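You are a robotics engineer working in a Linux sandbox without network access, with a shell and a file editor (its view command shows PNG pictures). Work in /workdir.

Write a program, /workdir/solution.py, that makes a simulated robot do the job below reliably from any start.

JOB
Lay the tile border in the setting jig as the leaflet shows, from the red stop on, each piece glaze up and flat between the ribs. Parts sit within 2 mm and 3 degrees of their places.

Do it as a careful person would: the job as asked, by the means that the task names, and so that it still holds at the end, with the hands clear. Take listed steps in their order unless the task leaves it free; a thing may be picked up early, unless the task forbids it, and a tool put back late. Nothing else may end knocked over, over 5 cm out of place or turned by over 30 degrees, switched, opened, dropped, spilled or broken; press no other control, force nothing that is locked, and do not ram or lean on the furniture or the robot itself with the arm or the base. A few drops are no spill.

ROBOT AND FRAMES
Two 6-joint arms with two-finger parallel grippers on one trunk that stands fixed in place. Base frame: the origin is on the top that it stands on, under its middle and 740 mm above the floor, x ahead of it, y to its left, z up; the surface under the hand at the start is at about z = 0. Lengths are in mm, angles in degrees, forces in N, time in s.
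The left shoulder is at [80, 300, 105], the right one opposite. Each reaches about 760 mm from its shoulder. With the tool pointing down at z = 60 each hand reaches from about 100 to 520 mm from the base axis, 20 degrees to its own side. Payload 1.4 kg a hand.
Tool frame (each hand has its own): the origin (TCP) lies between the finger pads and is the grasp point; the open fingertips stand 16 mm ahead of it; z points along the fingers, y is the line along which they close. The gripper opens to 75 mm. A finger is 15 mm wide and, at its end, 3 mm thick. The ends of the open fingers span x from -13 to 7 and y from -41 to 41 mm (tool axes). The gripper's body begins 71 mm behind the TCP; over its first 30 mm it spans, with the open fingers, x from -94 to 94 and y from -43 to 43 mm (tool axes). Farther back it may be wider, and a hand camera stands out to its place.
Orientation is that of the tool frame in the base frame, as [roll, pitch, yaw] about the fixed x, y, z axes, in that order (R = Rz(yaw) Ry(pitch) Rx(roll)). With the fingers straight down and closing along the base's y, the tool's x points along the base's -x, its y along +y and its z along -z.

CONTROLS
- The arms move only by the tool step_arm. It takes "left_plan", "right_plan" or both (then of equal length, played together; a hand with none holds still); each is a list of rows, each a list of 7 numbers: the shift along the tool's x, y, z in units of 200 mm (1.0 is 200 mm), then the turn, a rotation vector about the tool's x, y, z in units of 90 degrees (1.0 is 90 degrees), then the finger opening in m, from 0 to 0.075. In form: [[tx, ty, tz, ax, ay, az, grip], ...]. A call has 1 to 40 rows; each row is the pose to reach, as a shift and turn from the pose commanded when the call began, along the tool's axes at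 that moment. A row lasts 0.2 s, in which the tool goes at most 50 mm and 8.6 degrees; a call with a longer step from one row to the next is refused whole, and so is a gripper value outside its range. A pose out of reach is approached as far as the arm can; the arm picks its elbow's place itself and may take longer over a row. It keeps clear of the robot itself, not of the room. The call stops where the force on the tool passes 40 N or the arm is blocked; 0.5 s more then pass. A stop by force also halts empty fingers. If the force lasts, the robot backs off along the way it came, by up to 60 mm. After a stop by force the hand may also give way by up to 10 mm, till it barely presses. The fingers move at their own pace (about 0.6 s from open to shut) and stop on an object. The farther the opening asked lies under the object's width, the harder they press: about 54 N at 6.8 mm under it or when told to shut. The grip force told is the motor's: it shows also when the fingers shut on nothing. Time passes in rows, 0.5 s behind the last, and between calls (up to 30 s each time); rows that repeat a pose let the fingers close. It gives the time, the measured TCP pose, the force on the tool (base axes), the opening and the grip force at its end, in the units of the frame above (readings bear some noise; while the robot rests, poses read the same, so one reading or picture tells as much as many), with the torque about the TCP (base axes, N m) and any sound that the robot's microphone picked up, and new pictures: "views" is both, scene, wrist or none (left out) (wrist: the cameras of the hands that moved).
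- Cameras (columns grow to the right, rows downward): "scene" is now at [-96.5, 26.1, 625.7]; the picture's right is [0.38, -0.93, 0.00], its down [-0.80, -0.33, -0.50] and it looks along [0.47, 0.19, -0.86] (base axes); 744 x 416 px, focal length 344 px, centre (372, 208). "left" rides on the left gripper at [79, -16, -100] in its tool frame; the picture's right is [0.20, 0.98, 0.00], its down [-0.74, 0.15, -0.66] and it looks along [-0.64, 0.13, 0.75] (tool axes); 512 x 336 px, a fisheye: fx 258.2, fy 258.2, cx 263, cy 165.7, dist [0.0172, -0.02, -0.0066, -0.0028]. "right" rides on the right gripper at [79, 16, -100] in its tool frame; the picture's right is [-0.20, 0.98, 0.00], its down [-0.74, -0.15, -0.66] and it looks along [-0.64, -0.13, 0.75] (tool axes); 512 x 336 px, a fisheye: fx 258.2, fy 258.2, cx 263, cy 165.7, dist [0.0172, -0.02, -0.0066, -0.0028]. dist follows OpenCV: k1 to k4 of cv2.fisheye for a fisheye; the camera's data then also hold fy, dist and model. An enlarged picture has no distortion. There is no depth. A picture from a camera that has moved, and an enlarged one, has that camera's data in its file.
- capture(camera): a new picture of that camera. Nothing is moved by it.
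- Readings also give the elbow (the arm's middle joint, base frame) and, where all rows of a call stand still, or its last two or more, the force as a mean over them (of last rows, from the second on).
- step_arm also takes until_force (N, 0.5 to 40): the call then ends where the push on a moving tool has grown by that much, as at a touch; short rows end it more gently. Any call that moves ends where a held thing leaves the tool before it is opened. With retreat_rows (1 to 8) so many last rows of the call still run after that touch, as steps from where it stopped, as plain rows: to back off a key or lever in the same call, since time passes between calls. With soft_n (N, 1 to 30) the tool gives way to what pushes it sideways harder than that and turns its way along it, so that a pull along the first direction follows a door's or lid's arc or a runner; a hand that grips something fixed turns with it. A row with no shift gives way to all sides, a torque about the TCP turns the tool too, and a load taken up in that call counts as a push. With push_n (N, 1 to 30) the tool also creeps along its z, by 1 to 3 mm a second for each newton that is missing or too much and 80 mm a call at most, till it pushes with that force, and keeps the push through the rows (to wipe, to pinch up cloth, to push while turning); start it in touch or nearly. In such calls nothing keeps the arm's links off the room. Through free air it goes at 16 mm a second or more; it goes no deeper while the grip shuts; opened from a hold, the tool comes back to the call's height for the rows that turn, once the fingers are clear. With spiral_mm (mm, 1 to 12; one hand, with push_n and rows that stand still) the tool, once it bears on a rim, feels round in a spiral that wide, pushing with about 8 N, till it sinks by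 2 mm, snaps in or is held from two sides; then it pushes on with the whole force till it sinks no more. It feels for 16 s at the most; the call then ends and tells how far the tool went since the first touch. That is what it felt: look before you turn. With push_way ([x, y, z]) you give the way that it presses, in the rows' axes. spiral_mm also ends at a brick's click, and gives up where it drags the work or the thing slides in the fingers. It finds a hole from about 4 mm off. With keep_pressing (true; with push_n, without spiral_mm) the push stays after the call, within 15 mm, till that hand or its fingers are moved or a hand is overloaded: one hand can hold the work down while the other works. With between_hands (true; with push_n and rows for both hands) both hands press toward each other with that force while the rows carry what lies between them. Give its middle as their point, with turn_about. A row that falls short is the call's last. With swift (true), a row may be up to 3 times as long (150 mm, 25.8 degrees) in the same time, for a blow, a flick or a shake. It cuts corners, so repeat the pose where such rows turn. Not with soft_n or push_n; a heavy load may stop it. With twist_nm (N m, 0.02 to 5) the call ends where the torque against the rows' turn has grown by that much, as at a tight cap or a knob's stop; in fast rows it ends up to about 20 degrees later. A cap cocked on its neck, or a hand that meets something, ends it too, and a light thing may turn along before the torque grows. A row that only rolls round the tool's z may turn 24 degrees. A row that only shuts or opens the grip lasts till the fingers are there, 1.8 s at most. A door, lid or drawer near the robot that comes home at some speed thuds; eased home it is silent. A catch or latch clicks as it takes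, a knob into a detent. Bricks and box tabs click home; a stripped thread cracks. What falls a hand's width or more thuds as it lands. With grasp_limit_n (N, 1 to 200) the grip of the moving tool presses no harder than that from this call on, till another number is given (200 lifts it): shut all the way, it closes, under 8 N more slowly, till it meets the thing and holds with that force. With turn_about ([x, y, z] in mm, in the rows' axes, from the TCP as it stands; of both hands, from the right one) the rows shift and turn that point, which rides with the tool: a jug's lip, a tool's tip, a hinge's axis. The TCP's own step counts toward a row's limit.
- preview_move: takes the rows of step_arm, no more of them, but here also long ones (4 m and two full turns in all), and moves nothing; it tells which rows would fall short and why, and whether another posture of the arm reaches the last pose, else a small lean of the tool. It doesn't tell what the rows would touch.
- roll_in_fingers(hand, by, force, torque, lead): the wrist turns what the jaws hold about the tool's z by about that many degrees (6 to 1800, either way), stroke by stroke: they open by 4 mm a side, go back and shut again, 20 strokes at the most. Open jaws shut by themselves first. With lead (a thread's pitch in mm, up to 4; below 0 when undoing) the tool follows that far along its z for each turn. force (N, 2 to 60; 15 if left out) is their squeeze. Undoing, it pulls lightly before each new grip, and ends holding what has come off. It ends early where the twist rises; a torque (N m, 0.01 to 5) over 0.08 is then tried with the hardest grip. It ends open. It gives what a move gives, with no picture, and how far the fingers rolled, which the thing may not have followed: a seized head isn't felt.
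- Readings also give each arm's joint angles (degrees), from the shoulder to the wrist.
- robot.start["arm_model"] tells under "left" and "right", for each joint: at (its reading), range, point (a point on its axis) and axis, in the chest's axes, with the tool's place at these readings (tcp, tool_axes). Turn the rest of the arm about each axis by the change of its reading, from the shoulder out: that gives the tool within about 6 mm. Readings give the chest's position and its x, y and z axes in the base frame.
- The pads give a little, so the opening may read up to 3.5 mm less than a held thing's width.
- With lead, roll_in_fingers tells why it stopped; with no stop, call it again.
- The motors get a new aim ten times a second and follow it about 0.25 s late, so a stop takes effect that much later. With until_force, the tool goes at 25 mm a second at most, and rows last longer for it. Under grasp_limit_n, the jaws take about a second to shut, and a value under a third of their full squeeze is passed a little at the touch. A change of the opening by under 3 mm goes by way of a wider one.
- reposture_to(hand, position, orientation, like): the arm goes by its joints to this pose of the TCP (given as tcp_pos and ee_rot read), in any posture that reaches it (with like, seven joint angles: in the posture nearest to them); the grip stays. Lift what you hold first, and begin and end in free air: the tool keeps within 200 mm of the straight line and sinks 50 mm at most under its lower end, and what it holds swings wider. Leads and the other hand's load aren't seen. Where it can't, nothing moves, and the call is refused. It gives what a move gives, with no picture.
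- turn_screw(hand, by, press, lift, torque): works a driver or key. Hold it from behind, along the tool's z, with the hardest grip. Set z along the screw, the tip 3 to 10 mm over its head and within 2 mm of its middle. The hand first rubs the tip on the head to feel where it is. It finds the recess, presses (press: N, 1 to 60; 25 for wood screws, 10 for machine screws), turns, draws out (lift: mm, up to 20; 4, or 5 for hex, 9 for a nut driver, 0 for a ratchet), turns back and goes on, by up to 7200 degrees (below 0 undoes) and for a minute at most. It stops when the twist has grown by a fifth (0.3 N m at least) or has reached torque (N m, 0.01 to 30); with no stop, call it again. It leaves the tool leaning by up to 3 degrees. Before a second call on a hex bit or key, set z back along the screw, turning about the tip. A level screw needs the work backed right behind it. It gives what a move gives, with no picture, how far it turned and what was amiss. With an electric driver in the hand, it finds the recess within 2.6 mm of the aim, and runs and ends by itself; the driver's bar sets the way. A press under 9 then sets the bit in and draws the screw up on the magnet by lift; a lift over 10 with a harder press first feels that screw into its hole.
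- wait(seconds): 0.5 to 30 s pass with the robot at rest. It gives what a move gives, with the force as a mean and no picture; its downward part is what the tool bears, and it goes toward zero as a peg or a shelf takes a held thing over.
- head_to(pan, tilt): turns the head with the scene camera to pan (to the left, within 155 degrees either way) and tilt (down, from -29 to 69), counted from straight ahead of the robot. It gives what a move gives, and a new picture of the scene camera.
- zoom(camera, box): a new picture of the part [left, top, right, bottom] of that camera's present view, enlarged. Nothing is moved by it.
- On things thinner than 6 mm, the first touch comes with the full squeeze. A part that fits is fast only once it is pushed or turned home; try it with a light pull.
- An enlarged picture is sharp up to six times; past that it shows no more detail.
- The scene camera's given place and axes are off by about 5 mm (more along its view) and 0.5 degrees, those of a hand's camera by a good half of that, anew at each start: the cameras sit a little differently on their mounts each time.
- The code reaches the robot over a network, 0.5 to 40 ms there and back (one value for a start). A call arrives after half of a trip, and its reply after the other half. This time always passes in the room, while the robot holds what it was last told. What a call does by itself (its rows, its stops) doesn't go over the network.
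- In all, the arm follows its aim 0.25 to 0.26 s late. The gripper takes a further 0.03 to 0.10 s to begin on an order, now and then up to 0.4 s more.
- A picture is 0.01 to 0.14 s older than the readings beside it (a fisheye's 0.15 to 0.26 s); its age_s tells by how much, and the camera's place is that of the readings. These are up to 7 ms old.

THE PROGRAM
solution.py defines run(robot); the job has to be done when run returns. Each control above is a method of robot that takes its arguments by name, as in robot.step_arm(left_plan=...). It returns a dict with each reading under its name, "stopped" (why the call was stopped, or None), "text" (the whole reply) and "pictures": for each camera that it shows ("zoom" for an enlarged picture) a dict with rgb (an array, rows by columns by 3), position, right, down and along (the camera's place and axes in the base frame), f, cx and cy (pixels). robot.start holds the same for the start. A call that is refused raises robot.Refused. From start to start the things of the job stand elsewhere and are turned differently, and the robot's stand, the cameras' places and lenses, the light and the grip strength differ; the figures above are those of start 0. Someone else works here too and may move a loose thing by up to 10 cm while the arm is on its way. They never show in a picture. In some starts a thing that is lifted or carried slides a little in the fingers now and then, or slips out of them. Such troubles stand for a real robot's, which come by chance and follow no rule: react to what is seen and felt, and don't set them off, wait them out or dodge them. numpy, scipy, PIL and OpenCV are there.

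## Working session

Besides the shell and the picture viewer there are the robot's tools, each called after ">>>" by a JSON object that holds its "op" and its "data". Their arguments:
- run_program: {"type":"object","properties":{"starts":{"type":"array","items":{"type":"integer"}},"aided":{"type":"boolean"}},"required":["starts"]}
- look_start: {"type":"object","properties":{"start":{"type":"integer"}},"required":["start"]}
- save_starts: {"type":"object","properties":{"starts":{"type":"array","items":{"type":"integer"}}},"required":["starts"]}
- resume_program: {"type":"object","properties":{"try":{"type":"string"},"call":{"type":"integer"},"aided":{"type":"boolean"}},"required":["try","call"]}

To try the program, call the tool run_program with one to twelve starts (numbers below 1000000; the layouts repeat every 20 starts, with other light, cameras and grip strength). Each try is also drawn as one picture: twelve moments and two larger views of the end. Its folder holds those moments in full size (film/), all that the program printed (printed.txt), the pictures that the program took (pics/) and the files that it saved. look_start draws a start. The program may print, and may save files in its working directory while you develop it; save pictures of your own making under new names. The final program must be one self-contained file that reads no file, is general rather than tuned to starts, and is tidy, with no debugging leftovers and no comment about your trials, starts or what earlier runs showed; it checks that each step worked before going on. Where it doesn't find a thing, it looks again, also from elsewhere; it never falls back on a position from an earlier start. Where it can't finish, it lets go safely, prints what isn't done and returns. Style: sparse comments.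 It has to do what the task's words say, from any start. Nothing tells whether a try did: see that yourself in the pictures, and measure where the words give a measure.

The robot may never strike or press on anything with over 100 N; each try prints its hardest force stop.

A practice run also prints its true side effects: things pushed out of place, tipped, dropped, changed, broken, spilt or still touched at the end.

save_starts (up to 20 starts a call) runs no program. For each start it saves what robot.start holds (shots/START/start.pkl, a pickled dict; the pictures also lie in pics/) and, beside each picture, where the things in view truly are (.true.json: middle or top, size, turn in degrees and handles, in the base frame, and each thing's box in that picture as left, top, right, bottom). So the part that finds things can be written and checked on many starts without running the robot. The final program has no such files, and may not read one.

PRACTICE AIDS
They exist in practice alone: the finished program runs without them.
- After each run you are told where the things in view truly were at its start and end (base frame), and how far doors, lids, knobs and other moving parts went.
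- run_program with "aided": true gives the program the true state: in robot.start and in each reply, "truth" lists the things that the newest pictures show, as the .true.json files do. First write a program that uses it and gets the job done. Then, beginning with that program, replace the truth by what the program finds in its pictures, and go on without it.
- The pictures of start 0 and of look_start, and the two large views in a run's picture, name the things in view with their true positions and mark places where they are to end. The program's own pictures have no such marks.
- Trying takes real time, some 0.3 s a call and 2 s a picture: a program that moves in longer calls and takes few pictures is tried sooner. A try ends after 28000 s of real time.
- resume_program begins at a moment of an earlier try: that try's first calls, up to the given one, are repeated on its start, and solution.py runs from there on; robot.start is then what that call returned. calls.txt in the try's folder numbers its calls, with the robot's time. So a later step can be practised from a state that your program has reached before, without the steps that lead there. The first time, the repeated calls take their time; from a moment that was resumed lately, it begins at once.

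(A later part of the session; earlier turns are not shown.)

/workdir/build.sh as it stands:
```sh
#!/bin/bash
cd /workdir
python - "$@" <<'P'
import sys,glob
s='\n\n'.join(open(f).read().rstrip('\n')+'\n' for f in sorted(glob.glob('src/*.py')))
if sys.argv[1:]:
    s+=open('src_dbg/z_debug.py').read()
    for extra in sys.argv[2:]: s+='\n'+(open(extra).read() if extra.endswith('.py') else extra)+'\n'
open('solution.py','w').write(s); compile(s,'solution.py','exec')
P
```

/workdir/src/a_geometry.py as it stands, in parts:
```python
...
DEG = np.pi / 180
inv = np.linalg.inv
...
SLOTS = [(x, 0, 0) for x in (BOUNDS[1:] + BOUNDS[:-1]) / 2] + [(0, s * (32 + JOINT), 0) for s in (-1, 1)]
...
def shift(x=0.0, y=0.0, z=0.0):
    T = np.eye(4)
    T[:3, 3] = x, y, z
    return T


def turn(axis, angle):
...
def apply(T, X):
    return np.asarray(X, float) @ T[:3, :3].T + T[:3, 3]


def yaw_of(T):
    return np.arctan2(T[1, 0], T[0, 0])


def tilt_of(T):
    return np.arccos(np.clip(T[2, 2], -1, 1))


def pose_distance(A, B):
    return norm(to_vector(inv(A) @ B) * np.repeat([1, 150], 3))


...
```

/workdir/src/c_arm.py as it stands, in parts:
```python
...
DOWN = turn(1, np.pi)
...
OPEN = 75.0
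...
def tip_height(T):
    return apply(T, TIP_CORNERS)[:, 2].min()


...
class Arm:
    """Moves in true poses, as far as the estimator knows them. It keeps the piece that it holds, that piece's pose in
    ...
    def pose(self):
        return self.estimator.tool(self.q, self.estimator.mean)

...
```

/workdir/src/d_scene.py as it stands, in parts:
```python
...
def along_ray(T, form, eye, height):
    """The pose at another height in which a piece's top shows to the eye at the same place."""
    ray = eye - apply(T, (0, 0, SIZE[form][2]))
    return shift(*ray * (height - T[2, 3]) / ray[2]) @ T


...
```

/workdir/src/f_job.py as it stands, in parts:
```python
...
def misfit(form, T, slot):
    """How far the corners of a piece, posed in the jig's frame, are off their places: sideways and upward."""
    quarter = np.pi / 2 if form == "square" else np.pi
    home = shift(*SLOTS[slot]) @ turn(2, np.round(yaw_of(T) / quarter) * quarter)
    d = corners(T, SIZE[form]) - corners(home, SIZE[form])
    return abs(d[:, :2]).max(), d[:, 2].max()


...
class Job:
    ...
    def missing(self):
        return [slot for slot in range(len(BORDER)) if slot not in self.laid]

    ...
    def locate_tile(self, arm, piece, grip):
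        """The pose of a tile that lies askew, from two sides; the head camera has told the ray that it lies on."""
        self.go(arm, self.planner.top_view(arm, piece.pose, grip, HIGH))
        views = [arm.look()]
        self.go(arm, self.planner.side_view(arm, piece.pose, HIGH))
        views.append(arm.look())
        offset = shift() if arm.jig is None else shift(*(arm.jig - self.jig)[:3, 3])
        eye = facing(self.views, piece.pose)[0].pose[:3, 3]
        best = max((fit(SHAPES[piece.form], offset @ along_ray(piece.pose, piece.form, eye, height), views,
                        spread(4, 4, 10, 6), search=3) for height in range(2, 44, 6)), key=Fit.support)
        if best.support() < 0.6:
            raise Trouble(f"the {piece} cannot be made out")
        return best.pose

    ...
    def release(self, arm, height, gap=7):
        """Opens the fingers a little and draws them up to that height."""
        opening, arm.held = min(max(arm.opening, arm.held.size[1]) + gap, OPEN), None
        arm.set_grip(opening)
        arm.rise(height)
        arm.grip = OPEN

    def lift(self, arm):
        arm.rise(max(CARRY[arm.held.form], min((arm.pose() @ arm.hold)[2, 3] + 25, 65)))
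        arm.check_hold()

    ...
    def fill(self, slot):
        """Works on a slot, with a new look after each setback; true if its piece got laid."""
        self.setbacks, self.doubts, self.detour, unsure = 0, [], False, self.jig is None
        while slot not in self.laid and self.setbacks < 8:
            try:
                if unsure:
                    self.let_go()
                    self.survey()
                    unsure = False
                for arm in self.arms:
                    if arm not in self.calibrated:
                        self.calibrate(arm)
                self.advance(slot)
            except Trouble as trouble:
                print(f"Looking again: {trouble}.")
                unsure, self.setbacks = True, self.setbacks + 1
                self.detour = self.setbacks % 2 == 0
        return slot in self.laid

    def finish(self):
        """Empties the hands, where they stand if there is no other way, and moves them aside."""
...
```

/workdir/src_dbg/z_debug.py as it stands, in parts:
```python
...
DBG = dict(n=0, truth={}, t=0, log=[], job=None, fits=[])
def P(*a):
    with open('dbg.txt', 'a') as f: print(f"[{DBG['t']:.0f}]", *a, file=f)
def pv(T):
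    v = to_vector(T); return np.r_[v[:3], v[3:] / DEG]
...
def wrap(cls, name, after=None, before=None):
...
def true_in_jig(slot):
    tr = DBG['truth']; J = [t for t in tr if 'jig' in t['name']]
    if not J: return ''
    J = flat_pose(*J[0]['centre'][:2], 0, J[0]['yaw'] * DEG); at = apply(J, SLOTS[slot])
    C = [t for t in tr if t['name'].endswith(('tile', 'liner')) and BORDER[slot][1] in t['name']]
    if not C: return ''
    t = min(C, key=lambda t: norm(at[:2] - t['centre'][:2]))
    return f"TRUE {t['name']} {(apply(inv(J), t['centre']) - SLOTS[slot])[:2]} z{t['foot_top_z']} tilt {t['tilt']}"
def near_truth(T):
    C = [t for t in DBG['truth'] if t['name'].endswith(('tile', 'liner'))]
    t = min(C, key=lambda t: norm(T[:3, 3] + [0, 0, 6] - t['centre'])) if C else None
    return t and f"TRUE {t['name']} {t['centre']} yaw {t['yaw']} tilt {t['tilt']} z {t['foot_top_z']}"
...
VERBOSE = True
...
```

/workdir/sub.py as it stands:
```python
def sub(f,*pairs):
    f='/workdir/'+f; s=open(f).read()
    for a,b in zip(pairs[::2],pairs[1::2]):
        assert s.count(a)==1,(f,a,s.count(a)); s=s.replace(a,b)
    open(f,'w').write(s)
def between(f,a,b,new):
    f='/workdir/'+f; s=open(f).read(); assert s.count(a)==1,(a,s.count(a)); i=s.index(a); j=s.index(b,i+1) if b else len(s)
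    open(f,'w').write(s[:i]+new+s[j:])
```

```bash
cd /workdir && cat src_dbg/z_debug.py src_dbg/inject.py t_plan.py t_scene.py lib.py sub.py
```

```text
# ======== DEV HOOKS
import pickle, time, functools, traceback
from PIL import Image
np.set_printoptions(precision=2, suppress=True, linewidth=170)
DBG = dict(n=0, truth={}, t=0, log=[], job=None, fits=[])
def P(*a):
    with open('dbg.txt', 'a') as f: print(f"[{DBG['t']:.0f}]", *a, file=f)
def pv(T):
    v = to_vector(T); return np.r_[v[:3], v[3:] / DEG]
class Spy:
    def __init__(self, robot): self.r, self.start, self.Refused, self.calls = robot, robot.start, robot.Refused, 0
    def __getattr__(self, name):
        def call(**k):
            out = getattr(self.r, name)(**k); self.calls += 1
            DBG['t'] = out.get('t', DBG['t']); DBG['calls'] = self.calls
            if out.get('truth'): DBG['truth'] = out['truth']
            if out.get('stopped'): P('STOPPED', name, self.calls, out['stopped'])
            if name != 'preview_move' and ('short' in out['text'] or 'reach' in out['text']): P('TEXT', self.calls, [l for l in out['text'].split('\n') if 'reach' in l or 'short' in l])
            DBG['last'] = out
            if 'sound' in out and out['sound']: P('SOUND', out['sound'])
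            return out
        return call
def _draw(view, F, im=None):
    im = np.clip(view.rgb, 0, 255).astype('uint8') if im is None else im
    if len(F.points):
        for u, ok in zip(view.project(apply(F.pose, F.points)), F.found):
            if abs(u).max() < 3000: cv2.circle(im, tuple(((u - .5) * 16).astype(int)), 16, (0, 255, 255) if ok else (255, 0, 0), -1, cv2.LINE_AA, 4)
    return im
_fit = fit
def fit(shape, T, views, sigma, pivot=(0, 0, 0), boxes=(), search=2):
    F = _fit(shape, T, views, sigma, pivot, boxes, search)
    v = views[0]
    if hasattr(v, 'num'):
        for w in views:
            w.ims = getattr(w, 'ims', {}); w.ims[getattr(shape, 'form', 'jig')] = (w.project(apply(F.pose, F.points)) if len(F.points) else [], F.found)
            im = np.clip(w.rgb, 0, 255).astype('uint8'); im[w.blocked > 0, 2] |= 64
            for U, found in w.ims.values():
                for u, ok in zip(U, found):
                    if abs(u).max() < 3000: cv2.circle(im, tuple(((u - .5) * 16).astype(int)), 14, (0, 255, 255) if ok else (255, 0, 0), -1, cv2.LINE_AA, 4)
            Image.fromarray(im).save(f'h{w.num:03d}.jpg', quality=90)
        Pv = shift(*pivot)
        if VERBOSE: P(f'   fit#{v.num}', getattr(shape, 'form', 'jig'), f'sup {F.support():.2f}/{len(F.found)}', pv(inv(T @ Pv) @ F.pose @ Pv))
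        DBG['fits'].append((v.num, getattr(shape, 'form', 'jig'), getattr(shape, 'laid', getattr(shape, 'lowest', 0)), T, [(w.num, w.pose.copy()) for w in views], sigma, pivot, boxes, search, F.pose))
    return F
_look = Arm.look
def look(self):
    v = _look(self); DBG['n'] += 1; v.num = DBG['n']
    DBG['log'].append(dict(num=v.num, side=self.side, rgb=v.rgb.astype('uint8'), f=v.f, centre=v.centre, blocked=np.packbits(v.blocked), q=self.q, opening=self.opening, tool=self.pose(), mount=v.mount, truth=DBG['truth'], call=DBG['calls']))
    return v
Arm.look = look
def wrap(cls, name, after=None, before=None):
    f = getattr(cls, name)
    @functools.wraps(f)
    def g(self, *a, **k):
        if before: before(self, *a)
        c0 = DBG.get('calls', 0); r = f(self, *a, **k); DBG['used'] = DBG.get('calls', 0) - c0
        if after: after(self, r, *a)
        return r
    setattr(cls, name, g)
def true_in_jig(slot):
    tr = DBG['truth']; J = [t for t in tr if 'jig' in t['name']]
    if not J: return ''
    J = flat_pose(*J[0]['centre'][:2], 0, J[0]['yaw'] * DEG); at = apply(J, SLOTS[slot])
    C = [t for t in tr if t['name'].endswith(('tile', 'liner')) and BORDER[slot][1] in t['name']]
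    if not C: return ''
    t = min(C, key=lambda t: norm(at[:2] - t['centre'][:2]))
    return f"TRUE {t['name']} {(apply(inv(J), t['centre']) - SLOTS[slot])[:2]} z{t['foot_top_z']} tilt {t['tilt']}"
def near_truth(T):
    C = [t for t in DBG['truth'] if t['name'].endswith(('tile', 'liner'))]
    t = min(C, key=lambda t: norm(T[:3, 3] + [0, 0, 6] - t['centre'])) if C else None
    return t and f"TRUE {t['name']} {t['centre']} yaw {t['yaw']} tilt {t['tilt']} z {t['foot_top_z']}"
def after_survey(job, views):
    DBG['ns'] = DBG.get('ns', -1) + 1
    P('survey jig', job.jig[:2, 3], f'{yaw_of(job.jig) / DEG:.0f}', f'far {job.planner.far:.0f}', '; '.join(f'{"ASKEW " * int(p.askew)}{p} {p.pose[0,3]:.0f},{p.pose[1,3]:.0f},{p.pose[2,3]:.0f}' for p in sorted(job.pieces, key=lambda p: not p.askew)))
    odd = {t['name']: t for s in DBG['scene'][-5:] for t in s['truth'] if t['name'].endswith(('tile', 'liner')) and (t['tilt'] > 1 or t['foot_top_z'][0] not in (0, 4, 22))}
    for t in odd.values(): P('  ODD', t['name'], t['centre'], 'yaw', t['yaw'], 'tilt', t['tilt'], t['foot_top_z'])
_close = Job.close_up
def close_up(self, *a):
    v = _close(self, *a); DBG.setdefault('scene', []).append(dict(rgb=v.rgb.astype('uint8'), f=v.f, centre=v.centre, pose=v.pose, truth=DBG['truth'], call=DBG['calls'], laid=dict(self.laid))); return v
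Job.close_up = close_up
_vj = Job.view_jig
def view_jig(self):
    v = _vj(self); DBG['n'] += 1; v.num = DBG['n']; DBG['scene'][-1].update(num=v.num, blocked=v.blocked); return v
Job.view_jig = view_jig
wrap(Job, 'survey', after_survey)
wrap(Job, 'calibrate', lambda j, r, a: P('calibrated', a.side, 'mount', a.estimator.mean[MOUNT][:3], 'offs', a.estimator.mean[OFFSET] / DEG, 'jig', a.jig[:3, 3]))
wrap(Arm, 'locate_camera', lambda a, r, v: P('locate_camera', r, a.estimator.mean[MOUNT][:3]), lambda a, v: P('mount before', a.estimator.mean[MOUNT][:3]))
wrap(Job, 'pick', None, lambda j, a, p, g: P(f"PICK call {DBG['calls']}", a.side, p, p.pose[:3, 3], f'spin {yaw_of(g @ DOWN) / DEG:.0f} tilt {180 - tilt_of(g) / DEG:.0f}'))
wrap(Job, 'grasp', lambda j, r, a, p, *x: P(f'grasped {a.opening:.1f} hold', pv(a.hold @ x[1])))
wrap(Job, 'put_down', None, lambda j, a, T: P(f"PUT call {DBG['calls']}", T[:3, 3]))
wrap(Job, 'inspect', lambda j, r, a, s: P('  inspect', pv(inv(shift(*SLOTS[s]) @ turn(2, np.round(yaw_of(r) / (np.pi / 2)) * np.pi / 2)) @ r), 'tips %.1f' % tip_height(inv(a.hold)), 'SLID' * int(pose_distance(a.first_hold, a.hold) > 6), pv(inv(a.first_hold) @ a.hold).round(1), true_in_jig(s)))
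wrap(Arm, 'settle', lambda a, r, T, *x: VERBOSE and P('  settle', r, DBG['used'], pv(inv(T) @ a.pose())))
wrap(Arm, 'touch', lambda a, r, T: P('  touch %.1f' % r, DBG['used']))
wrap(Job, 'examine', lambda j, r, a, s, f, p: P('  EXAMINE', pv(inv(shift(*SLOTS[s]) @ turn(2, np.round(yaw_of(r) / (np.pi / 2)) * np.pi / 2)) @ r), np.array(misfit(f, r, s)), true_in_jig(s)))
wrap(Arm, 'sink', lambda a, r, T: VERBOSE and P('  sink', DBG['used'], pv(inv(T) @ a.pose())))
wrap(Job, 'locate', lambda j, r, a, p, g: P('  LOCATE', pv(r), 'rough', p.pose[:3, 3], near_truth(r)), lambda j, a, p, g: P(f"RETRIEVE call {DBG['calls']}", a.side, p, p.pose[:3, 3]))
wrap(Job, 'place', lambda j, r, a, s, g: P('LAID', s, pv(inv(shift(*SLOTS[s])) @ j.laid[s]) if s in j.laid else None, true_in_jig(s)))
wrap(Job, 'feel', lambda j, r, a, p: P('  FEEL ends', apply(r, [(-154, 0, 0), (154, 0, 0)])[:, 2], true_in_jig(8 + int(p[1, 3] > 0))))
wrap(Job, 'insert', lambda j, r, a, s, *x: P('  INSERT', r, pv(inv(a.jig @ x[0]) @ a.pose() @ a.hold)))
VERBOSE = True
_Tinit = Trouble.__init__
Trouble.__init__ = lambda self, *a: (P('TROUBLE', *a, 'call', DBG.get('calls'), 'pic', DBG['n']), _Tinit(self, *a))[1]
_run = run
def run(robot):
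    t0 = time.time()
    try: _run(Spy(robot))
    except Exception: print(traceback.format_exc()[-900:]); P(traceback.format_exc())
    finally:
        pickle.dump((DBG['log'], DBG['fits'], DBG.get('scene')), open('log.pkl', 'wb')); P('calls', DBG.get('calls'), 'looks', DBG['n'], 'real %.0f' % (time.time() - t0), 'cpu %.0f' % time.process_time())
# dev only: lets pieces fall in mid-swing
_route = Planner.route
IRNG = np.random.default_rng(int(time.time() * 1000) % 100000)
_follow = Arm.follow
def follow(self, poses, **k):
    if self.held and len(poses) > 12 and DBG.get('drop_slot') != DBG.get('slot') and IRNG.random() < DROP[self.held.form] and not k:
        DBG['drop_slot'] = DBG.get('slot')
        n = int(len(poses) * IRNG.uniform(0.25, 0.85))
        cmds = [forward(self.side, self.estimator.joints_for(T) + self.lead) for T in poses[:n + 3]]
        if n > 12 and not self.send(cmds[:n - 10]): return False
        cmds = cmds[n - 10 if n > 12 else 0:]
        rows = [to_vector(inv(self.command) @ T) / np.repeat([200, 90 * DEG], 3) for T in cmds]
        g = [0] * (len(rows) - 3) + [(self.held.size[1] + 5) / 1000] * 3
        self.read(self.robot.step_arm(**{self.side + '_plan': [[*map(float, r), x] for r, x in zip(rows, g)]}))
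        self.in_step = False; self.resume(); self.rise(80); self.set_grip(0)
        P('INJECTED DROP', self.held, self.pose()[:3, 3])
        return False
    return _follow(self, poses, **k)
Arm.follow = follow
wrap(Job, 'fill', None, lambda j, s: DBG.update(slot=s))
exec(open('/workdir/lib.py').read())
import json,glob
class R: pass
for s in map(int,sys.argv[1:] or range(20)):
    t0=time.time(); r=R(); r.start=pickle.load(open(f'shots/{s}/start.pkl','rb')); tr={}
    for f in glob.glob(f'shots/{s}/pics/*.true.json'):
        for t in json.load(open(f))['things']: tr[(t['name'],tuple(t['centre']))]=t
    tr=list(tr.values()); jig=[t for t in tr if 'jig' in t['name']][0]; J=flat_pose(*jig['centre'][:2],22,jig['yaw']*DEG)
    P=[Piece(n.split()[0],'liner' if 'liner' in n else n.split()[1],flat_pose(*t['centre'][:2],t['foot_top_z'][0],t['yaw']*DEG)) for t in tr if (n:=t['name']).endswith(('tile','liner'))]
    A=[Arm(r,side) for side in BASES]; far=max(corners(p.pose,p.size)[:,0].max() for p in P+[Piece('','liner',J@shift(15)),Piece('','liner',J@shift(-15))]); pl=Planner(); pl.include(np.vstack([corners(p.pose,p.size) for p in P]+[corners(J,JIG_SIZE)]))
    boxes=[(J,JIG_SIZE)]+[(flat_pose(*t['centre'][:2],0,t['yaw']*DEG),t['size']) for t in tr if 'tray' in t['name']]+[(shift(45,y),(130,200)) for y in(300,-300)]+[(shift(-20),(90,90))]+[(p.pose,p.size) for p in P]
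    room=lambda X:np.min([box_distance(*b,X) for b in boxes],0)
    out=[]
    def setpose(a,T): a.q=a.estimator.joints_for(T)
    def check(a,p,g,goal):
        setpose(a,lifted(p.pose,CARRY[p.form])@g); a.held,a.hold=p,inv(g)
        try: return '%d'%len(pl.route(a,lifted(goal,CARRY[p.form])@g))
        except Trouble: return 'NOROUTE'
    for slot,(c,f) in enumerate(BORDER):
        C=[p for p in P if (p.colour,p.form)==(c,f)]
        if not C: out.append('?'); continue
        O=[(cost,a,p,g) for a in A for p in C for cost,g in pl.direct(a,p,P,J,slot)]
        if O:
            cost,a,p,g=min(O,key=lambda o:o[0]); out.append(f'{a.side[0]}{cost:.0f}t{180-tilt_of(g)/DEG:.0f}/'+check(a,p,g,J@pl.seat(a,f,g,p.pose@g,J,slot)[1]))
        else:
            O=[(cost,a,p,g,T) for a,b in (A,A[::-1]) for p in C for cost,g,T in pl.relay(a,b,p,P,room,J,slot)]
            if not O: out.append('NONE'); continue
            cost,a,p,g,T=min(O,key=lambda o:o[0]); b=[x for x in A if x is not a][0]; p2=Piece(c,f,T); g2=min(pl.direct(b,p2,[],J,slot),key=lambda o:o[0])[1]
            out.append(f'F{a.side[0]}{cost:.0f}({T[0,3]:.0f},{T[1,3]:.0f})/'+check(a,p,g,T)+','+check(b,p2,g2,J@pl.seat(b,f,g2,T@g2,J,slot)[1]))
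        P.remove(p)
    print(s,'%.0fs'%(time.time()-t0),[len(pl.viewpoints(a,J,6)) for a in A],*out,flush=True)
exec(open('/workdir/lib.py').read())
from sdata import surveys
C={}
for k,(tr,P) in surveys().items():
    if sys.argv[1:] and not any(a in k for a in sys.argv[1:]): continue
    t=time.time(); V=[View(p) if 'position' in p else mkview(p) for p in P]; balance(V); J=find_jig(V,{}); t1=time.time()-t
    jig=[x for x in tr if 'jig' in x['name']][0]
    if J is None: print(k,'NO JIG'); continue
    ps=find_pieces(V,J); out=[]; seen=set(); errs=[]
    T=[x for x in tr if x['name'].endswith('tile') or 'liner' in x['name']]
    for p in ps:
        i=min(range(len(T)),key=lambda i:norm(p.pose[:2,3]-T[i]['centre'][:2])); x=T[i]; d=p.pose[:2,3]-x['centre'][:2]
        if norm(d)<22 and p.form in x['name']:
            seen.add(i); errs.append(d); dy=(yaw_of(p.pose)/DEG-x['yaw']+45)%90-45
            if p.form!='liner':
                a,b,h=p.size; sh=np.linspace(-.35,.35,7); C.setdefault(x['name'].split()[0],[]).append(np.median(tint_at(facing(V,p.pose),apply(p.pose,raster(sh*a,sh*b,h))),(0,1)))
            if p.colour not in x['name'] or p.pose[2,3]!=x['foot_top_z'][0] or abs(dy)>4: out.append(f'{x["name"]}:{p} z{p.pose[2,3]} dyaw {dy:.0f}')
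        else: out.append(f'extra {p} {p.pose[:3,3].round()}')
    out+=[f'MISSED {T[i]["name"]} {T[i]["centre"]}' for i in range(len(T)) if i not in seen]
    print(k,'%.0fs'%(time.time()-t),'jig err',J[:2,3]-jig['centre'][:2],'%.1f'%((yaw_of(J)/DEG-jig['yaw']+180)%360-180),len(ps),'maxerr',np.abs(errs).max(0),'|',' | '.join(out),flush=True)
for n,v in C.items(): print(n,len(v),np.median(v,0),np.min(v,0),np.max(v,0),'margin %.2f'%min(min(colour_distance(x,g) for m,g in GLAZES.items() if m!=n)-colour_distance(x,GLAZES[n]) for x in v))
import sys,pickle,time,glob
exec('\n'.join(open(f).read() for f in sorted(glob.glob('/workdir/src/*.py'))))
from mont import mont
np.set_printoptions(precision=2,suppress=True,linewidth=170)
def pv(T):
    v=to_vector(T); return np.r_[v[:3],v[3:]/DEG]
def load(run):
    L,F,S=pickle.load(open(f'/workdir/runs/{run}/log.pkl','rb'))[:3]; return {l['num']:l for l in L},F,S
def mkview(l,pose=None):
    v=View(dict(rgb=l['rgb'],f=l['f'],cx=l['centre'][0],cy=l['centre'][1]),pose if pose is not None else l['pose'] if 'pose' in l else l['tool']@l['mount'])
    if 'blocked' in l: v.blocked=np.unpackbits(l['blocked']).reshape(v.blocked.shape)
    return v
def crop(v,X,pad=20,k=4,pts=(),gamma=1):
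    u=v.project(X); a=np.maximum(u.min(0).astype(int)-pad,0); b=u.max(0).astype(int)+pad
    im=(255*(v.rgb[a[1]:b[1],a[0]:b[0]]/255)**gamma).astype('uint8'); im=cv2.resize(im,None,fx=k,fy=k,interpolation=cv2.INTER_CUBIC)
    for P,c in zip(pts,[(0,255,255),(255,0,255),(0,255,0)]):
        for p in (v.project(P)-a)*k-.5: cv2.circle(im,tuple((p*16).astype(int)),20,c,-1,cv2.LINE_AA,4)
    return im
def epts(shape,T,v): return apply(T,shape.edges(apply(inv(T),v.pose[:3,3]))[:,:3])
def sub(f,*pairs):
    f='/workdir/'+f; s=open(f).read()
    for a,b in zip(pairs[::2],pairs[1::2]):
        assert s.count(a)==1,(f,a,s.count(a)); s=s.replace(a,b)
    open(f,'w').write(s)
def between(f,a,b,new):
    f='/workdir/'+f; s=open(f).read(); assert s.count(a)==1,(a,s.count(a)); i=s.index(a); j=s.index(b,i+1) if b else len(s)
    open(f,'w').write(s[:i]+new+s[j:])
```

```bash
cd /workdir && python - <<'P'
from sub import *
f='src_dbg/z_debug.py'
between(f,"_vj = Job.view_jig","wrap(Job, 'survey'","")
between(f,"wrap(Job, 'pick', None","VERBOSE = True",'''wrap(Job, 'pick', None, lambda j, a, p, g, spot: P(f"PICK call {DBG['calls']}", a.side, 'ASKEW' * int(p.askew), p, p.pose[:3, 3], f'spin {yaw_of(g @ DOWN) / DEG:.0f} tilt {180 - tilt_of(g) / DEG:.0f}', '' if spot is None else f'relay {spot[:2, 3]}'))
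wrap(Job, 'grasp', lambda j, r, a, p, *x: P(f'grasped {a.opening:.1f} {p.form} hold', pv(a.hold @ x[1])))
wrap(Job, 'put_down', None, lambda j, a, T, *x: P(f"PUT call {DBG['calls']}", T[:3, 3]))
def rel(s, r): return pv(inv(shift(*SLOTS[s]) @ turn(2, np.round(yaw_of(r) / (np.pi / 2)) * np.pi / 2)) @ r)
wrap(Job, 'inspect', lambda j, r, a, s: P('  inspect', rel(s, inv(a.jig) @ a.pose() @ a.hold), 'tips %.1f' % tip_height(inv(a.hold)), 'SLID' * int(pose_distance(a.first_hold, a.hold) > 6), pv(inv(a.first_hold) @ a.hold).round(1), true_in_jig(s)))
wrap(Arm, 'settle', lambda a, r, T, *x: VERBOSE and P('  settle', r, DBG['used'], pv(inv(T) @ a.pose())))
wrap(Arm, 'touch', lambda a, r, T, *x: P('  touch %.1f' % r, DBG['used'], 'tipz %.1f' % tip_height(a.pose())))
wrap(Arm, 'slide', lambda a, r, *x: P('  slide', r, DBG['used']))
wrap(Job, 'examine', lambda j, r, a, s, f, p: P('  EXAMINE', rel(s, r), np.array(misfit(f, r, s)), true_in_jig(s)))
wrap(Arm, 'sink', lambda a, r, T: VERBOSE and P('  sink', DBG['used'], pv(inv(T) @ a.pose())))
for _n in ('locate_tile', 'locate_liner'):
    wrap(Job, _n, lambda j, r, a, p, g: P('  LOCATE', pv(r), 'rough', p.pose[:3, 3], near_truth(r)))
wrap(Job, 'stand_up', None, lambda j, a, p, g: p.form != 'liner' and P(f"STANDUP call {DBG['calls']}"))
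wrap(Job, 'place', lambda j, r, a, s, g: P('LAID', s, pv(inv(shift(*SLOTS[s])) @ j.laid[s]) if s in j.laid else None, true_in_jig(s)))
wrap(Job, 'feel', lambda j, r, a, p: P('  FEEL ends', apply(r, [(-154, 0, 0), (154, 0, 0)])[:, 2], true_in_jig(8 + int(p[1, 3] > 0))))
for _n in ('insert_tile', 'insert_liner'):
    wrap(Job, _n, lambda j, r, a, s, *x: P('  INSERT', r, x[1:], pv(inv(a.jig @ x[0]) @ a.pose() @ a.hold), pv(inv(a.first_hold) @ a.hold).round(1)))
_move = Arm.move
def move(self, T, **k):
    r = _move(self, T, **k)
    if TRACE and self.held and 'liner' in self.held.form and self.jig is not None and (self.pose() @ self.hold)[2, 3] < 42:
        P('     mv', r, 'cmd', apply(inv(self.jig) @ T @ self.hold, [(-154, 0, 0), (154, 0, 0)]).ravel().round(1), 'is', apply(inv(self.jig) @ self.pose() @ self.hold, [(-154, 0, 0), (154, 0, 0)]).ravel().round(1), 'F', np.round(np.array(DBG['last'][self.side + '_ft_force']) @ self.jig[:3, :3], 1))
    return r
Arm.move = move
TRACE = True
''')
sub('src/f_job.py',"""        while slot not in self.laid and self.setbacks < 8:
            try:""","""        for _ in range(40):
            if slot in self.laid or self.setbacks == 8:
                break
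            try:""")
sub('src_dbg/inject.py',"DROP[self.held.form]","DROP.get(self.held.form, 0)")
P
cat > only_liners.py <<'P'
def _run(robot):
    job = Job(robot)
    job.missing = lambda: [s for s in ORDER if s not in job.laid]
    for slot in ORDER:
        if not job.fill(slot): break
    job.finish(); print('missing', job.missing())
P
./build.sh dbg only_liners.py "ORDER=[8,9]" && (time python t_plan.py 2>&1 | tail -22)
```

```text
0 3s [6, 6] l2t0/23 l2t0/26 l3t0/22 l2t0/33 l8t16/20 l4t0/29 l5t8/13 l4t0/69 l6t8/31 l16t24/33
1 4s [6, 6] l4t0/33 r4t0/14 l5t0/41 l4t0/34 r15t24/34 l5t8/32 l12t24/26 l8t16/29 r8t16/17 Fr6(125,0)/32,27
2 2s [6, 6] l2t0/83 l3t0/51 l3t0/91 l4t0/36 r9t16/16 l5t8/41 l8t16/38 l7t16/37 r6t16/19 r11t24/31
3 10s [6, 6] l2t0/16 l4t8/25 l4t8/19 l3t0/20 Fr8(140,0)/27,64 l5t8/17 r7t16/12 l5t8/58 Fr6(155,20)/23,16 Fr6(140,-20)/19,24
4 7s [6, 6] l2t0/13 l3t0/84 l3t0/21 l2t0/21 l9t16/20 l4t0/37 l5t8/13 l4t0/42 l7t8/30 Fr6(110,0)/27,23
5 8s [6, 6] l2t0/77 l3t0/45 l3t8/49 l2t0/76 l13t24/45 l5t8/31 l6t8/44 l4t8/28 l10t16/22 Fr6(110,0)/30,42
6 1s [6, 6] r9t16/35 r3t8/26 r3t8/13 r3t8/35 r6t16/25 r11t24/37 r3t0/23 r5t0/66 r5t8/24 r6t8/24
7 3s [6, 6] l2t0/14 l3t0/32 l4t8/22 l2t0/23 l9t16/18 l4t8/40 l6t8/12 l4t0/44 l9t8/30 Fr9(140,20)/31,21
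8 10s [6, 6] l4t8/57 l4t8/36 l4t8/55 l3t0/32 Fr8(155,0)/78,21 l4t8/26 l7t8/30 l2t0/56 Fr6(155,0)/23,24 Fr6(170,0)/20,17
9 13s [6, 6] l3t0/82 l5t8/41 l6t0/33 l4t0/25 Fr11(155,0)/77,23 l6t8/31 l8t16/39 l7t8/31 Fr7(110,20)/34,37 Fr7(110,20)/34,37
10 19s [6, 6] l3t0/69 l3t8/65 l4t0/67 l2t0/39 Fr11(155,0)/26,22 l4t8/26 l14t24/54 l3t0/27 Fr7(155,20)/23,24 Fr6(140,-20)/20,21
11 14s [6, 6] l2t0/13 l2t0/21 l3t0/16 l3t0/33 Fr8(155,0)/77,44 l6t8/17 r7t16/13 l5t8/31 Fr6(155,20)/24,16 Fr6(155,20)/21,22
12 11s [6, 6] l8t16/35 l3t8/29 l3t8/32 l3t0/18 Fr6(110,0)/56,27 l4t8/25 l12t24/27 l2t0/29 Fr6(140,-20)/35,23 Fr6(110,0)/34,21
13 3s [6, 6] l2t0/12 l3t0/35 l3t0/20 l2t0/22 l8t16/20 l4t0/39 l5t8/13 l4t0/43 l6t8/31 l15t24/32
14 17s [6, 6] l2t0/75 l3t0/43 l3t0/73 l4t0/28 Fr9(155,0)/74,27 l6t0/72 l9t16/41 l5t8/30 Fr7(110,20)/31,40 Fr7(155,0)/31,40
15 16s [6, 6] l2t0/21 l2t0/23 l3t0/60 l3t0/28 Fr7(110,0)/55,64 l6t8/22 r7t16/12 l5t8/34 Fr6(155,20)/26,16 Fr6(155,20)/19,22
16 4s [6, 6] l2t0/13 l3t0/32 l3t0/19 l2t0/20 l13t24/20 l5t0/39 l6t8/13 l4t0/74 l11t8/31 Fr6(140,20)/21,21
17 8s [6, 6] l9t0/30 l4t0/38 l4t0/28 l4t0/24 l12t24/29 l4t0/21 l6t0/47 l8t16/36 l13t8/60 Fr5(110,0)/32,27
18 16s [6, 6] l2t0/35 l3t0/24 l4t8/34 l3t0/29 Fr8(155,0)/77,44 l5t8/17 r7t16/12 l5t8/35 Fr6(155,20)/23,16 Fr6(155,20)/20,22
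19 2s [6, 6] r3t0/28 r3t0/60 l4t0/24 l4t0/36 r9t16/33 l4t8/32 l5t8/36 l9t16/30 r5t8/19 r12t8/68
real	5m12.518s
user	5m0.521s
sys	0m0.300s
```

```bash
cd /workdir && cat sdata.py && nproc && (time timeout 560 python t_scene.py 2>&1 | cut -c1-260 | tail -50)
```

```text
import pickle,glob
def surveys():
    D={}
    for f in sorted(glob.glob('runs/010_start*/exp.pkl')):
        tr,P=pickle.load(open(f,'rb')); D[f.split('/')[1]]=(tr,[z for _,z in P[:4]])
    for f in sorted(glob.glob('runs/011_start*/exp.pkl')):
        tr,P,_=pickle.load(open(f,'rb')); D[f.split('/')[1]]=(tr,[P[k] for k in (0,1,4,3)])
    for f in sorted(glob.glob('runs/*/survey0.pkl')):
        D[f.split('/')[1]]=pickle.load(open(f,'rb'))
    return D
_s=surveys
def surveys():
    D=_s(); seen=set()
    for f in sorted(glob.glob('runs/*/log.pkl')):
        k=f.split('/')[1]; s=k.split('start')[1]
        if s in seen: continue
        S=pickle.load(open(f,'rb'))[2]
        if not S or len(S)<4 or not S[0]['truth']: continue
        seen.add(s); tr={}
        for v in S[:4]:
            for t in v['truth']: tr[(t['name'],tuple(t['centre']))]=t
        D[k]=(list(tr.values()),S[:4])
    return D
2
010_start10 9s jig err [-5.84 -3.38] 0.0 12 maxerr [18.82  7.81] | 
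010_start12 9s jig err [3.67 2.88] -0.3 12 maxerr [6.38 6.02] | 
010_start13 15s jig err [ 0.67 -0.19] -0.1 11 maxerr [1.68 1.32] | extra grey square [373. 601.   4.] | MISSED green square tile [181.0, 598.0, 10.0]
010_start16 14s jig err [-1.64 -6.34] -0.4 11 maxerr [7.11 9.09] | extra grey square [423. 582.   4.] | MISSED green square tile [216.0, 616.0, 10.0]
010_start19 10s jig err [-9.95 -6.81] -0.2 12 maxerr [12.46 12.71] | extra black liner [ 310. -198.    4.] | MISSED black pencil liner [333.0, -201.0, 15.0]
010_start2 11s jig err [ 5.02 -0.53] 0.9 12 maxerr [6.59 5.73] | 
010_start6 10s jig err [-2.05 -0.25] 0.2 11 maxerr [3.63 2.94] | MISSED black pencil liner [372.0, -611.0, 15.0]
011_start3 10s jig err [-1.13  2.6 ] 0.0 12 maxerr [2.49 2.81] | extra blue narrow [324. 530.   4.] | MISSED blue narrow tile [271.0, 496.0, 10.0]
011_start4 16s jig err [-2.8  -1.47] 0.9 12 maxerr [6.86 3.18] | extra grey square [377. 624.   4.]
015_start0 15s jig err [-3.44  2.38] 0.4 12 maxerr [4.84 5.11] | extra white narrow [236. -54.   4.] | extra grey square [362. 631.   4.]
016_start6 11s jig err [-1.87 -0.39] 0.3 12 maxerr [3.49 3.48] | extra white narrow [ 324. -491.    4.] | extra grey square [443. 125.   4.]
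016_start9 9s jig err [-3.44 -0.62] 0.6 12 maxerr [6.06 2.82] | extra white narrow [337. -48.   4.] | extra grey square [466. 597.   4.]
018_start1 11s jig err [ 3.69 -2.76] -0.2 12 maxerr [5.08 5.74] | extra white narrow [339. -93.   4.] | extra grey square [465. 537.   4.]
018_start12 17s jig err [3.71 2.82] -0.3 12 maxerr [6.37 7.2 ] | extra white narrow [ 334. -104.    4.] | extra grey square [467. 502.   4.]
018_start14 21s jig err [ 2.87 -5.01] 0.6 12 maxerr [3.92 6.47] | extra white narrow [ 338. -100.    4.] | extra grey square [444. 528.   4.]
018_start17 16s jig err [ 3.72 -4.7 ] -0.1 12 maxerr [3.41 6.79] | extra white narrow [289. -60.   4.] | extra grey square [406. 577.   4.]
018_start2 11s jig err [ 5.   -0.34] 0.9 12 maxerr [2.17 4.74] | extra white narrow [ 283. -104.    4.] | extra grey square [422. 567.   4.]
018_start3 14s jig err [-1.16  2.63] 0.0 12 maxerr [2.47 2.77] | extra white narrow [325. -89.   4.] | extra grey square [476. 557.   4.]
018_start5 22s jig err [-3.51  5.3 ] -0.5 12 maxerr [11.21  6.29] | extra white narrow [294. -50.   4.] | extra grey square [397. 593.   4.]
018_start8 15s jig err [-10.99  -0.98] -0.1 12 maxerr [11.31  7.22] | extra white narrow [337. -82.   4.] | extra grey square [458. 572.   4.]
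020_start10 13s jig err [-5.96 -3.26] 0.0 12 maxerr [15.81  7.63] | extra white narrow [326. -90.   4.] | extra grey square [428. 568.   4.]
020_start11 13s jig err [7.5  6.41] 0.7 12 maxerr [9.82 8.77] | extra white narrow [ 350. -101.    4.] | extra grey square [473. 526.   4.]
020_start13 13s jig err [ 0.7  -0.16] -0.1 12 maxerr [2.46 1.36] | extra white narrow [241. -56.   4.] | extra grey square [373. 601.   4.]
020_start15 21s jig err [-13.23  -2.04] -0.1 12 maxerr [17.82 10.14] | extra white narrow [313. -90.   4.] | extra grey square [422. 565.   4.]
020_start16 15s jig err [-1.69 -6.39] -0.3 12 maxerr [7.02 9.74] | extra white narrow [285. -59.   4.] | extra grey square [422. 582.   4.]
020_start18 11s jig err [12.27 12.04] 0.5 12 maxerr [18.69 17.01] | extra white narrow [352. -94.   4.] | extra grey square [443. 605.   4.] | extra orange narrow [461. 524.   4.] | MISSED orange narrow tile [447.0, 507.0, 10.0]
020_start19 13s jig err [-9.85 -6.56] -0.2 12 maxerr [13.07  5.97] | extra black liner [ 311. -197.    4.] | extra white narrow [ 284. -128.    4.] | extra grey square [390. 460.   4.] | MISSED black pencil liner [333.0, -201.0, 15.0]
020_start7 13s jig err [-2.55 -3.62] -0.7 12 maxerr [5.8  6.15] | extra white narrow [292. -51.   4.] | extra grey square [439. 615.   4.]
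white 65 [0.06 0.23 0.48] [0.01 0.17 0.38] [0.14 0.32 0.62] margin 0.13
green 54 [-0.28 -0.01  0.02] [-0.43 -0.06 -0.04] [-0.21  0.07  0.17] margin 0.05
grey 6 [-0.21 -0.12  0.07] [-0.23 -0.14  0.04] [-0.19 -0.11  0.1 ] margin 0.12
blue 55 [-1.56 -1.1  -0.44] [-1.89 -1.26 -0.51] [-1.09 -0.8  -0.27] margin 0.29
orange 55 [-0.03 -0.5  -0.95] [-0.04 -0.58 -1.05] [-0.01 -0.43 -0.84] margin 0.29
real	6m20.940s
user	7m18.004s
sys	0m14.753s
```

```bash
cd /workdir && python - <<'P'
from sub import *
f='src/f_job.py'
sub(f,"""        offset = shift() if arm.jig is None else shift(*(arm.jig - self.jig)[:3, 3])
""","","offset @ along_ray(","along_ray(",
"""        arm.grip = OPEN
        if piece.form == "liner":
            self.pick_liner""","""        arm.grip = OPEN
        if arm.jig is not None and not piece.relayed and (piece.askew or piece.form == "liner"):
            piece.pose = shift(*(arm.jig - self.jig)[:2, 3]) @ piece.pose
        if piece.form == "liner":
            self.pick_liner""")
P
./build.sh dbg only_liners.py "ORDER=[8,9]"
```

```text
(no output)
```

>>> {"op": "run_program", "data": {"starts": [13,6], "aided": true}}

```text
start 13: the program ran to its end; ended at 757 s after 408 calls; force stops 0; side effects: none; picture: runs/021_start13/film.png
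truly, at the start (base frame, mm): setting jig middle [270.0, 210.0, 16.0], turned -90.0 degrees; blue narrow tile middle [183.0, 498.0, 10.0], turned -86.0 degrees; white square tile middle [276.0, 600.0, 10.0], turned -93.0 degrees; orange narrow tile middle [375.0, -50.0, 10.0], turned -88.0 degrees; green square tile middle [181.0, 598.0, 10.0], turned -84.0 degrees; orange narrow tile middle [373.0, 501.0, 10.0], turned -91.0 degrees; white square tile middle [175.0, -53.0, 10.0], turned -93.0 degrees; blue narrow tile middle [305.0, -50.0, 10.0], turned -86.0 degrees; green square tile middle [278.0, 505.0, 10.0], turned -90.0 degrees; black pencil liner middle [275.0, -127.0, 15.0], turned 0.0 degrees; black pencil liner middle [275.0, -181.0, 15.0], turned 0.0 degrees; tile border leaflet middle [572.0, 211.0, 133.0], turned -94.0 degrees; red t-shirt middle [570.0, -181.0, 34.0]; grey trim tray middle [275.0, -115.0, 7.0], turned -90.0 degrees; grey tile tray middle [277.0, 555.0, 7.0], turned -89.0 degrees; white narrow tile middle [241.0, -55.0, 10.0], turned 0.0 degrees
truly, at the end (base frame, mm): setting jig middle [270.0, 210.0, 16.0], turned -90.0 degrees; blue narrow tile middle [183.0, 498.0, 10.0], turned -86.0 degrees; white square tile middle [276.0, 600.0, 10.0], turned -93.0 degrees; orange narrow tile middle [375.0, -50.0, 10.0], turned -88.0 degrees; green square tile middle [181.0, 598.0, 10.0], turned -84.0 degrees; orange narrow tile middle [373.0, 501.0, 10.0], turned -91.0 degrees; white square tile middle [175.0, -53.0, 10.0], turned -93.0 degrees; blue narrow tile middle [305.0, -50.0, 10.0], turned -86.0 degrees; green square tile middle [278.0, 505.0, 10.0], turned -90.0 degrees; black pencil liner middle [235.0, 211.0, 33.0],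 turned 90.0 degrees; black pencil liner middle [305.0, 211.0, 33.0], turned 90.0 degrees
Looking again: the piece cannot be seen from above.
Looking again: the piece cannot be seen from above.
Looking again: the piece cannot be seen from above.
Looking again: the piece cannot be seen from above.
missing []

start 6: the program ran to its end; ended at 283 s after 153 calls; force stops 0; side effects: none; picture: runs/021_start6/film.png
truly, at the start (base frame, mm): setting jig middle [370.0, -280.0, 16.0], turned 167.0 degrees; blue narrow tile middle [249.0, 36.0, 10.0], turned -90.0 degrees; white square tile middle [333.0, 156.0, 10.0], turned 49.0 degrees; orange narrow tile middle [449.0, -476.0, 10.0], turned 20.0 degrees; green square tile middle [254.0, 136.0, 10.0], turned -88.0 degrees; orange narrow tile middle [424.0, 23.0, 10.0], turned 33.0 degrees; white square tile middle [260.0, -493.0, 10.0], turned -88.0 degrees; blue narrow tile middle [389.0, -477.0, 10.0], turned -81.0 degrees; green square tile middle [334.0, 31.0, 10.0], turned 0.0 degrees; black pencil liner middle [367.0, -557.0, 15.0], turned 5.0 degrees; black pencil liner middle [372.0, -611.0, 15.0], turned 5.0 degrees; grey square tile middle [443.0, 127.0, 10.0], turned -96.0 degrees; white narrow tile middle [326.0, -489.0, 10.0], turned 5.0 degrees; grey trim tray middle [366.0, -545.0, 7.0], turned -85.0 degrees; grey tile tray middle [346.0, 86.0, 7.0], turned -93.0 degrees; yellow t-shirt middle [660.0, 151.0, 34.0]
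truly, at the end (base frame, mm): setting jig middle [370.0, -280.0, 16.0], turned 167.0 degrees; blue narrow tile middle [249.0, 36.0, 10.0], turned -90.0 degrees; white square tile middle [333.0, 156.0, 10.0], turned 49.0 degrees; orange narrow tile middle [449.0, -476.0, 10.0], turned 20.0 degrees; green square tile middle [254.0, 136.0, 10.0], turned -88.0 degrees; orange narrow tile middle [424.0, 23.0, 10.0], turned 33.0 degrees; white square tile middle [260.0, -493.0, 10.0], turned -88.0 degrees; blue narrow tile middle [389.0, -478.0, 10.0], turned -81.0 degrees; green square tile middle [334.0, 31.0, 10.0], turned 0.0 degrees; black pencil liner middle [377.0, -245.0, 33.0], turned -13.0 degrees; black pencil liner middle [362.0, -314.0, 33.0], turned -13.0 degrees
missing []
```

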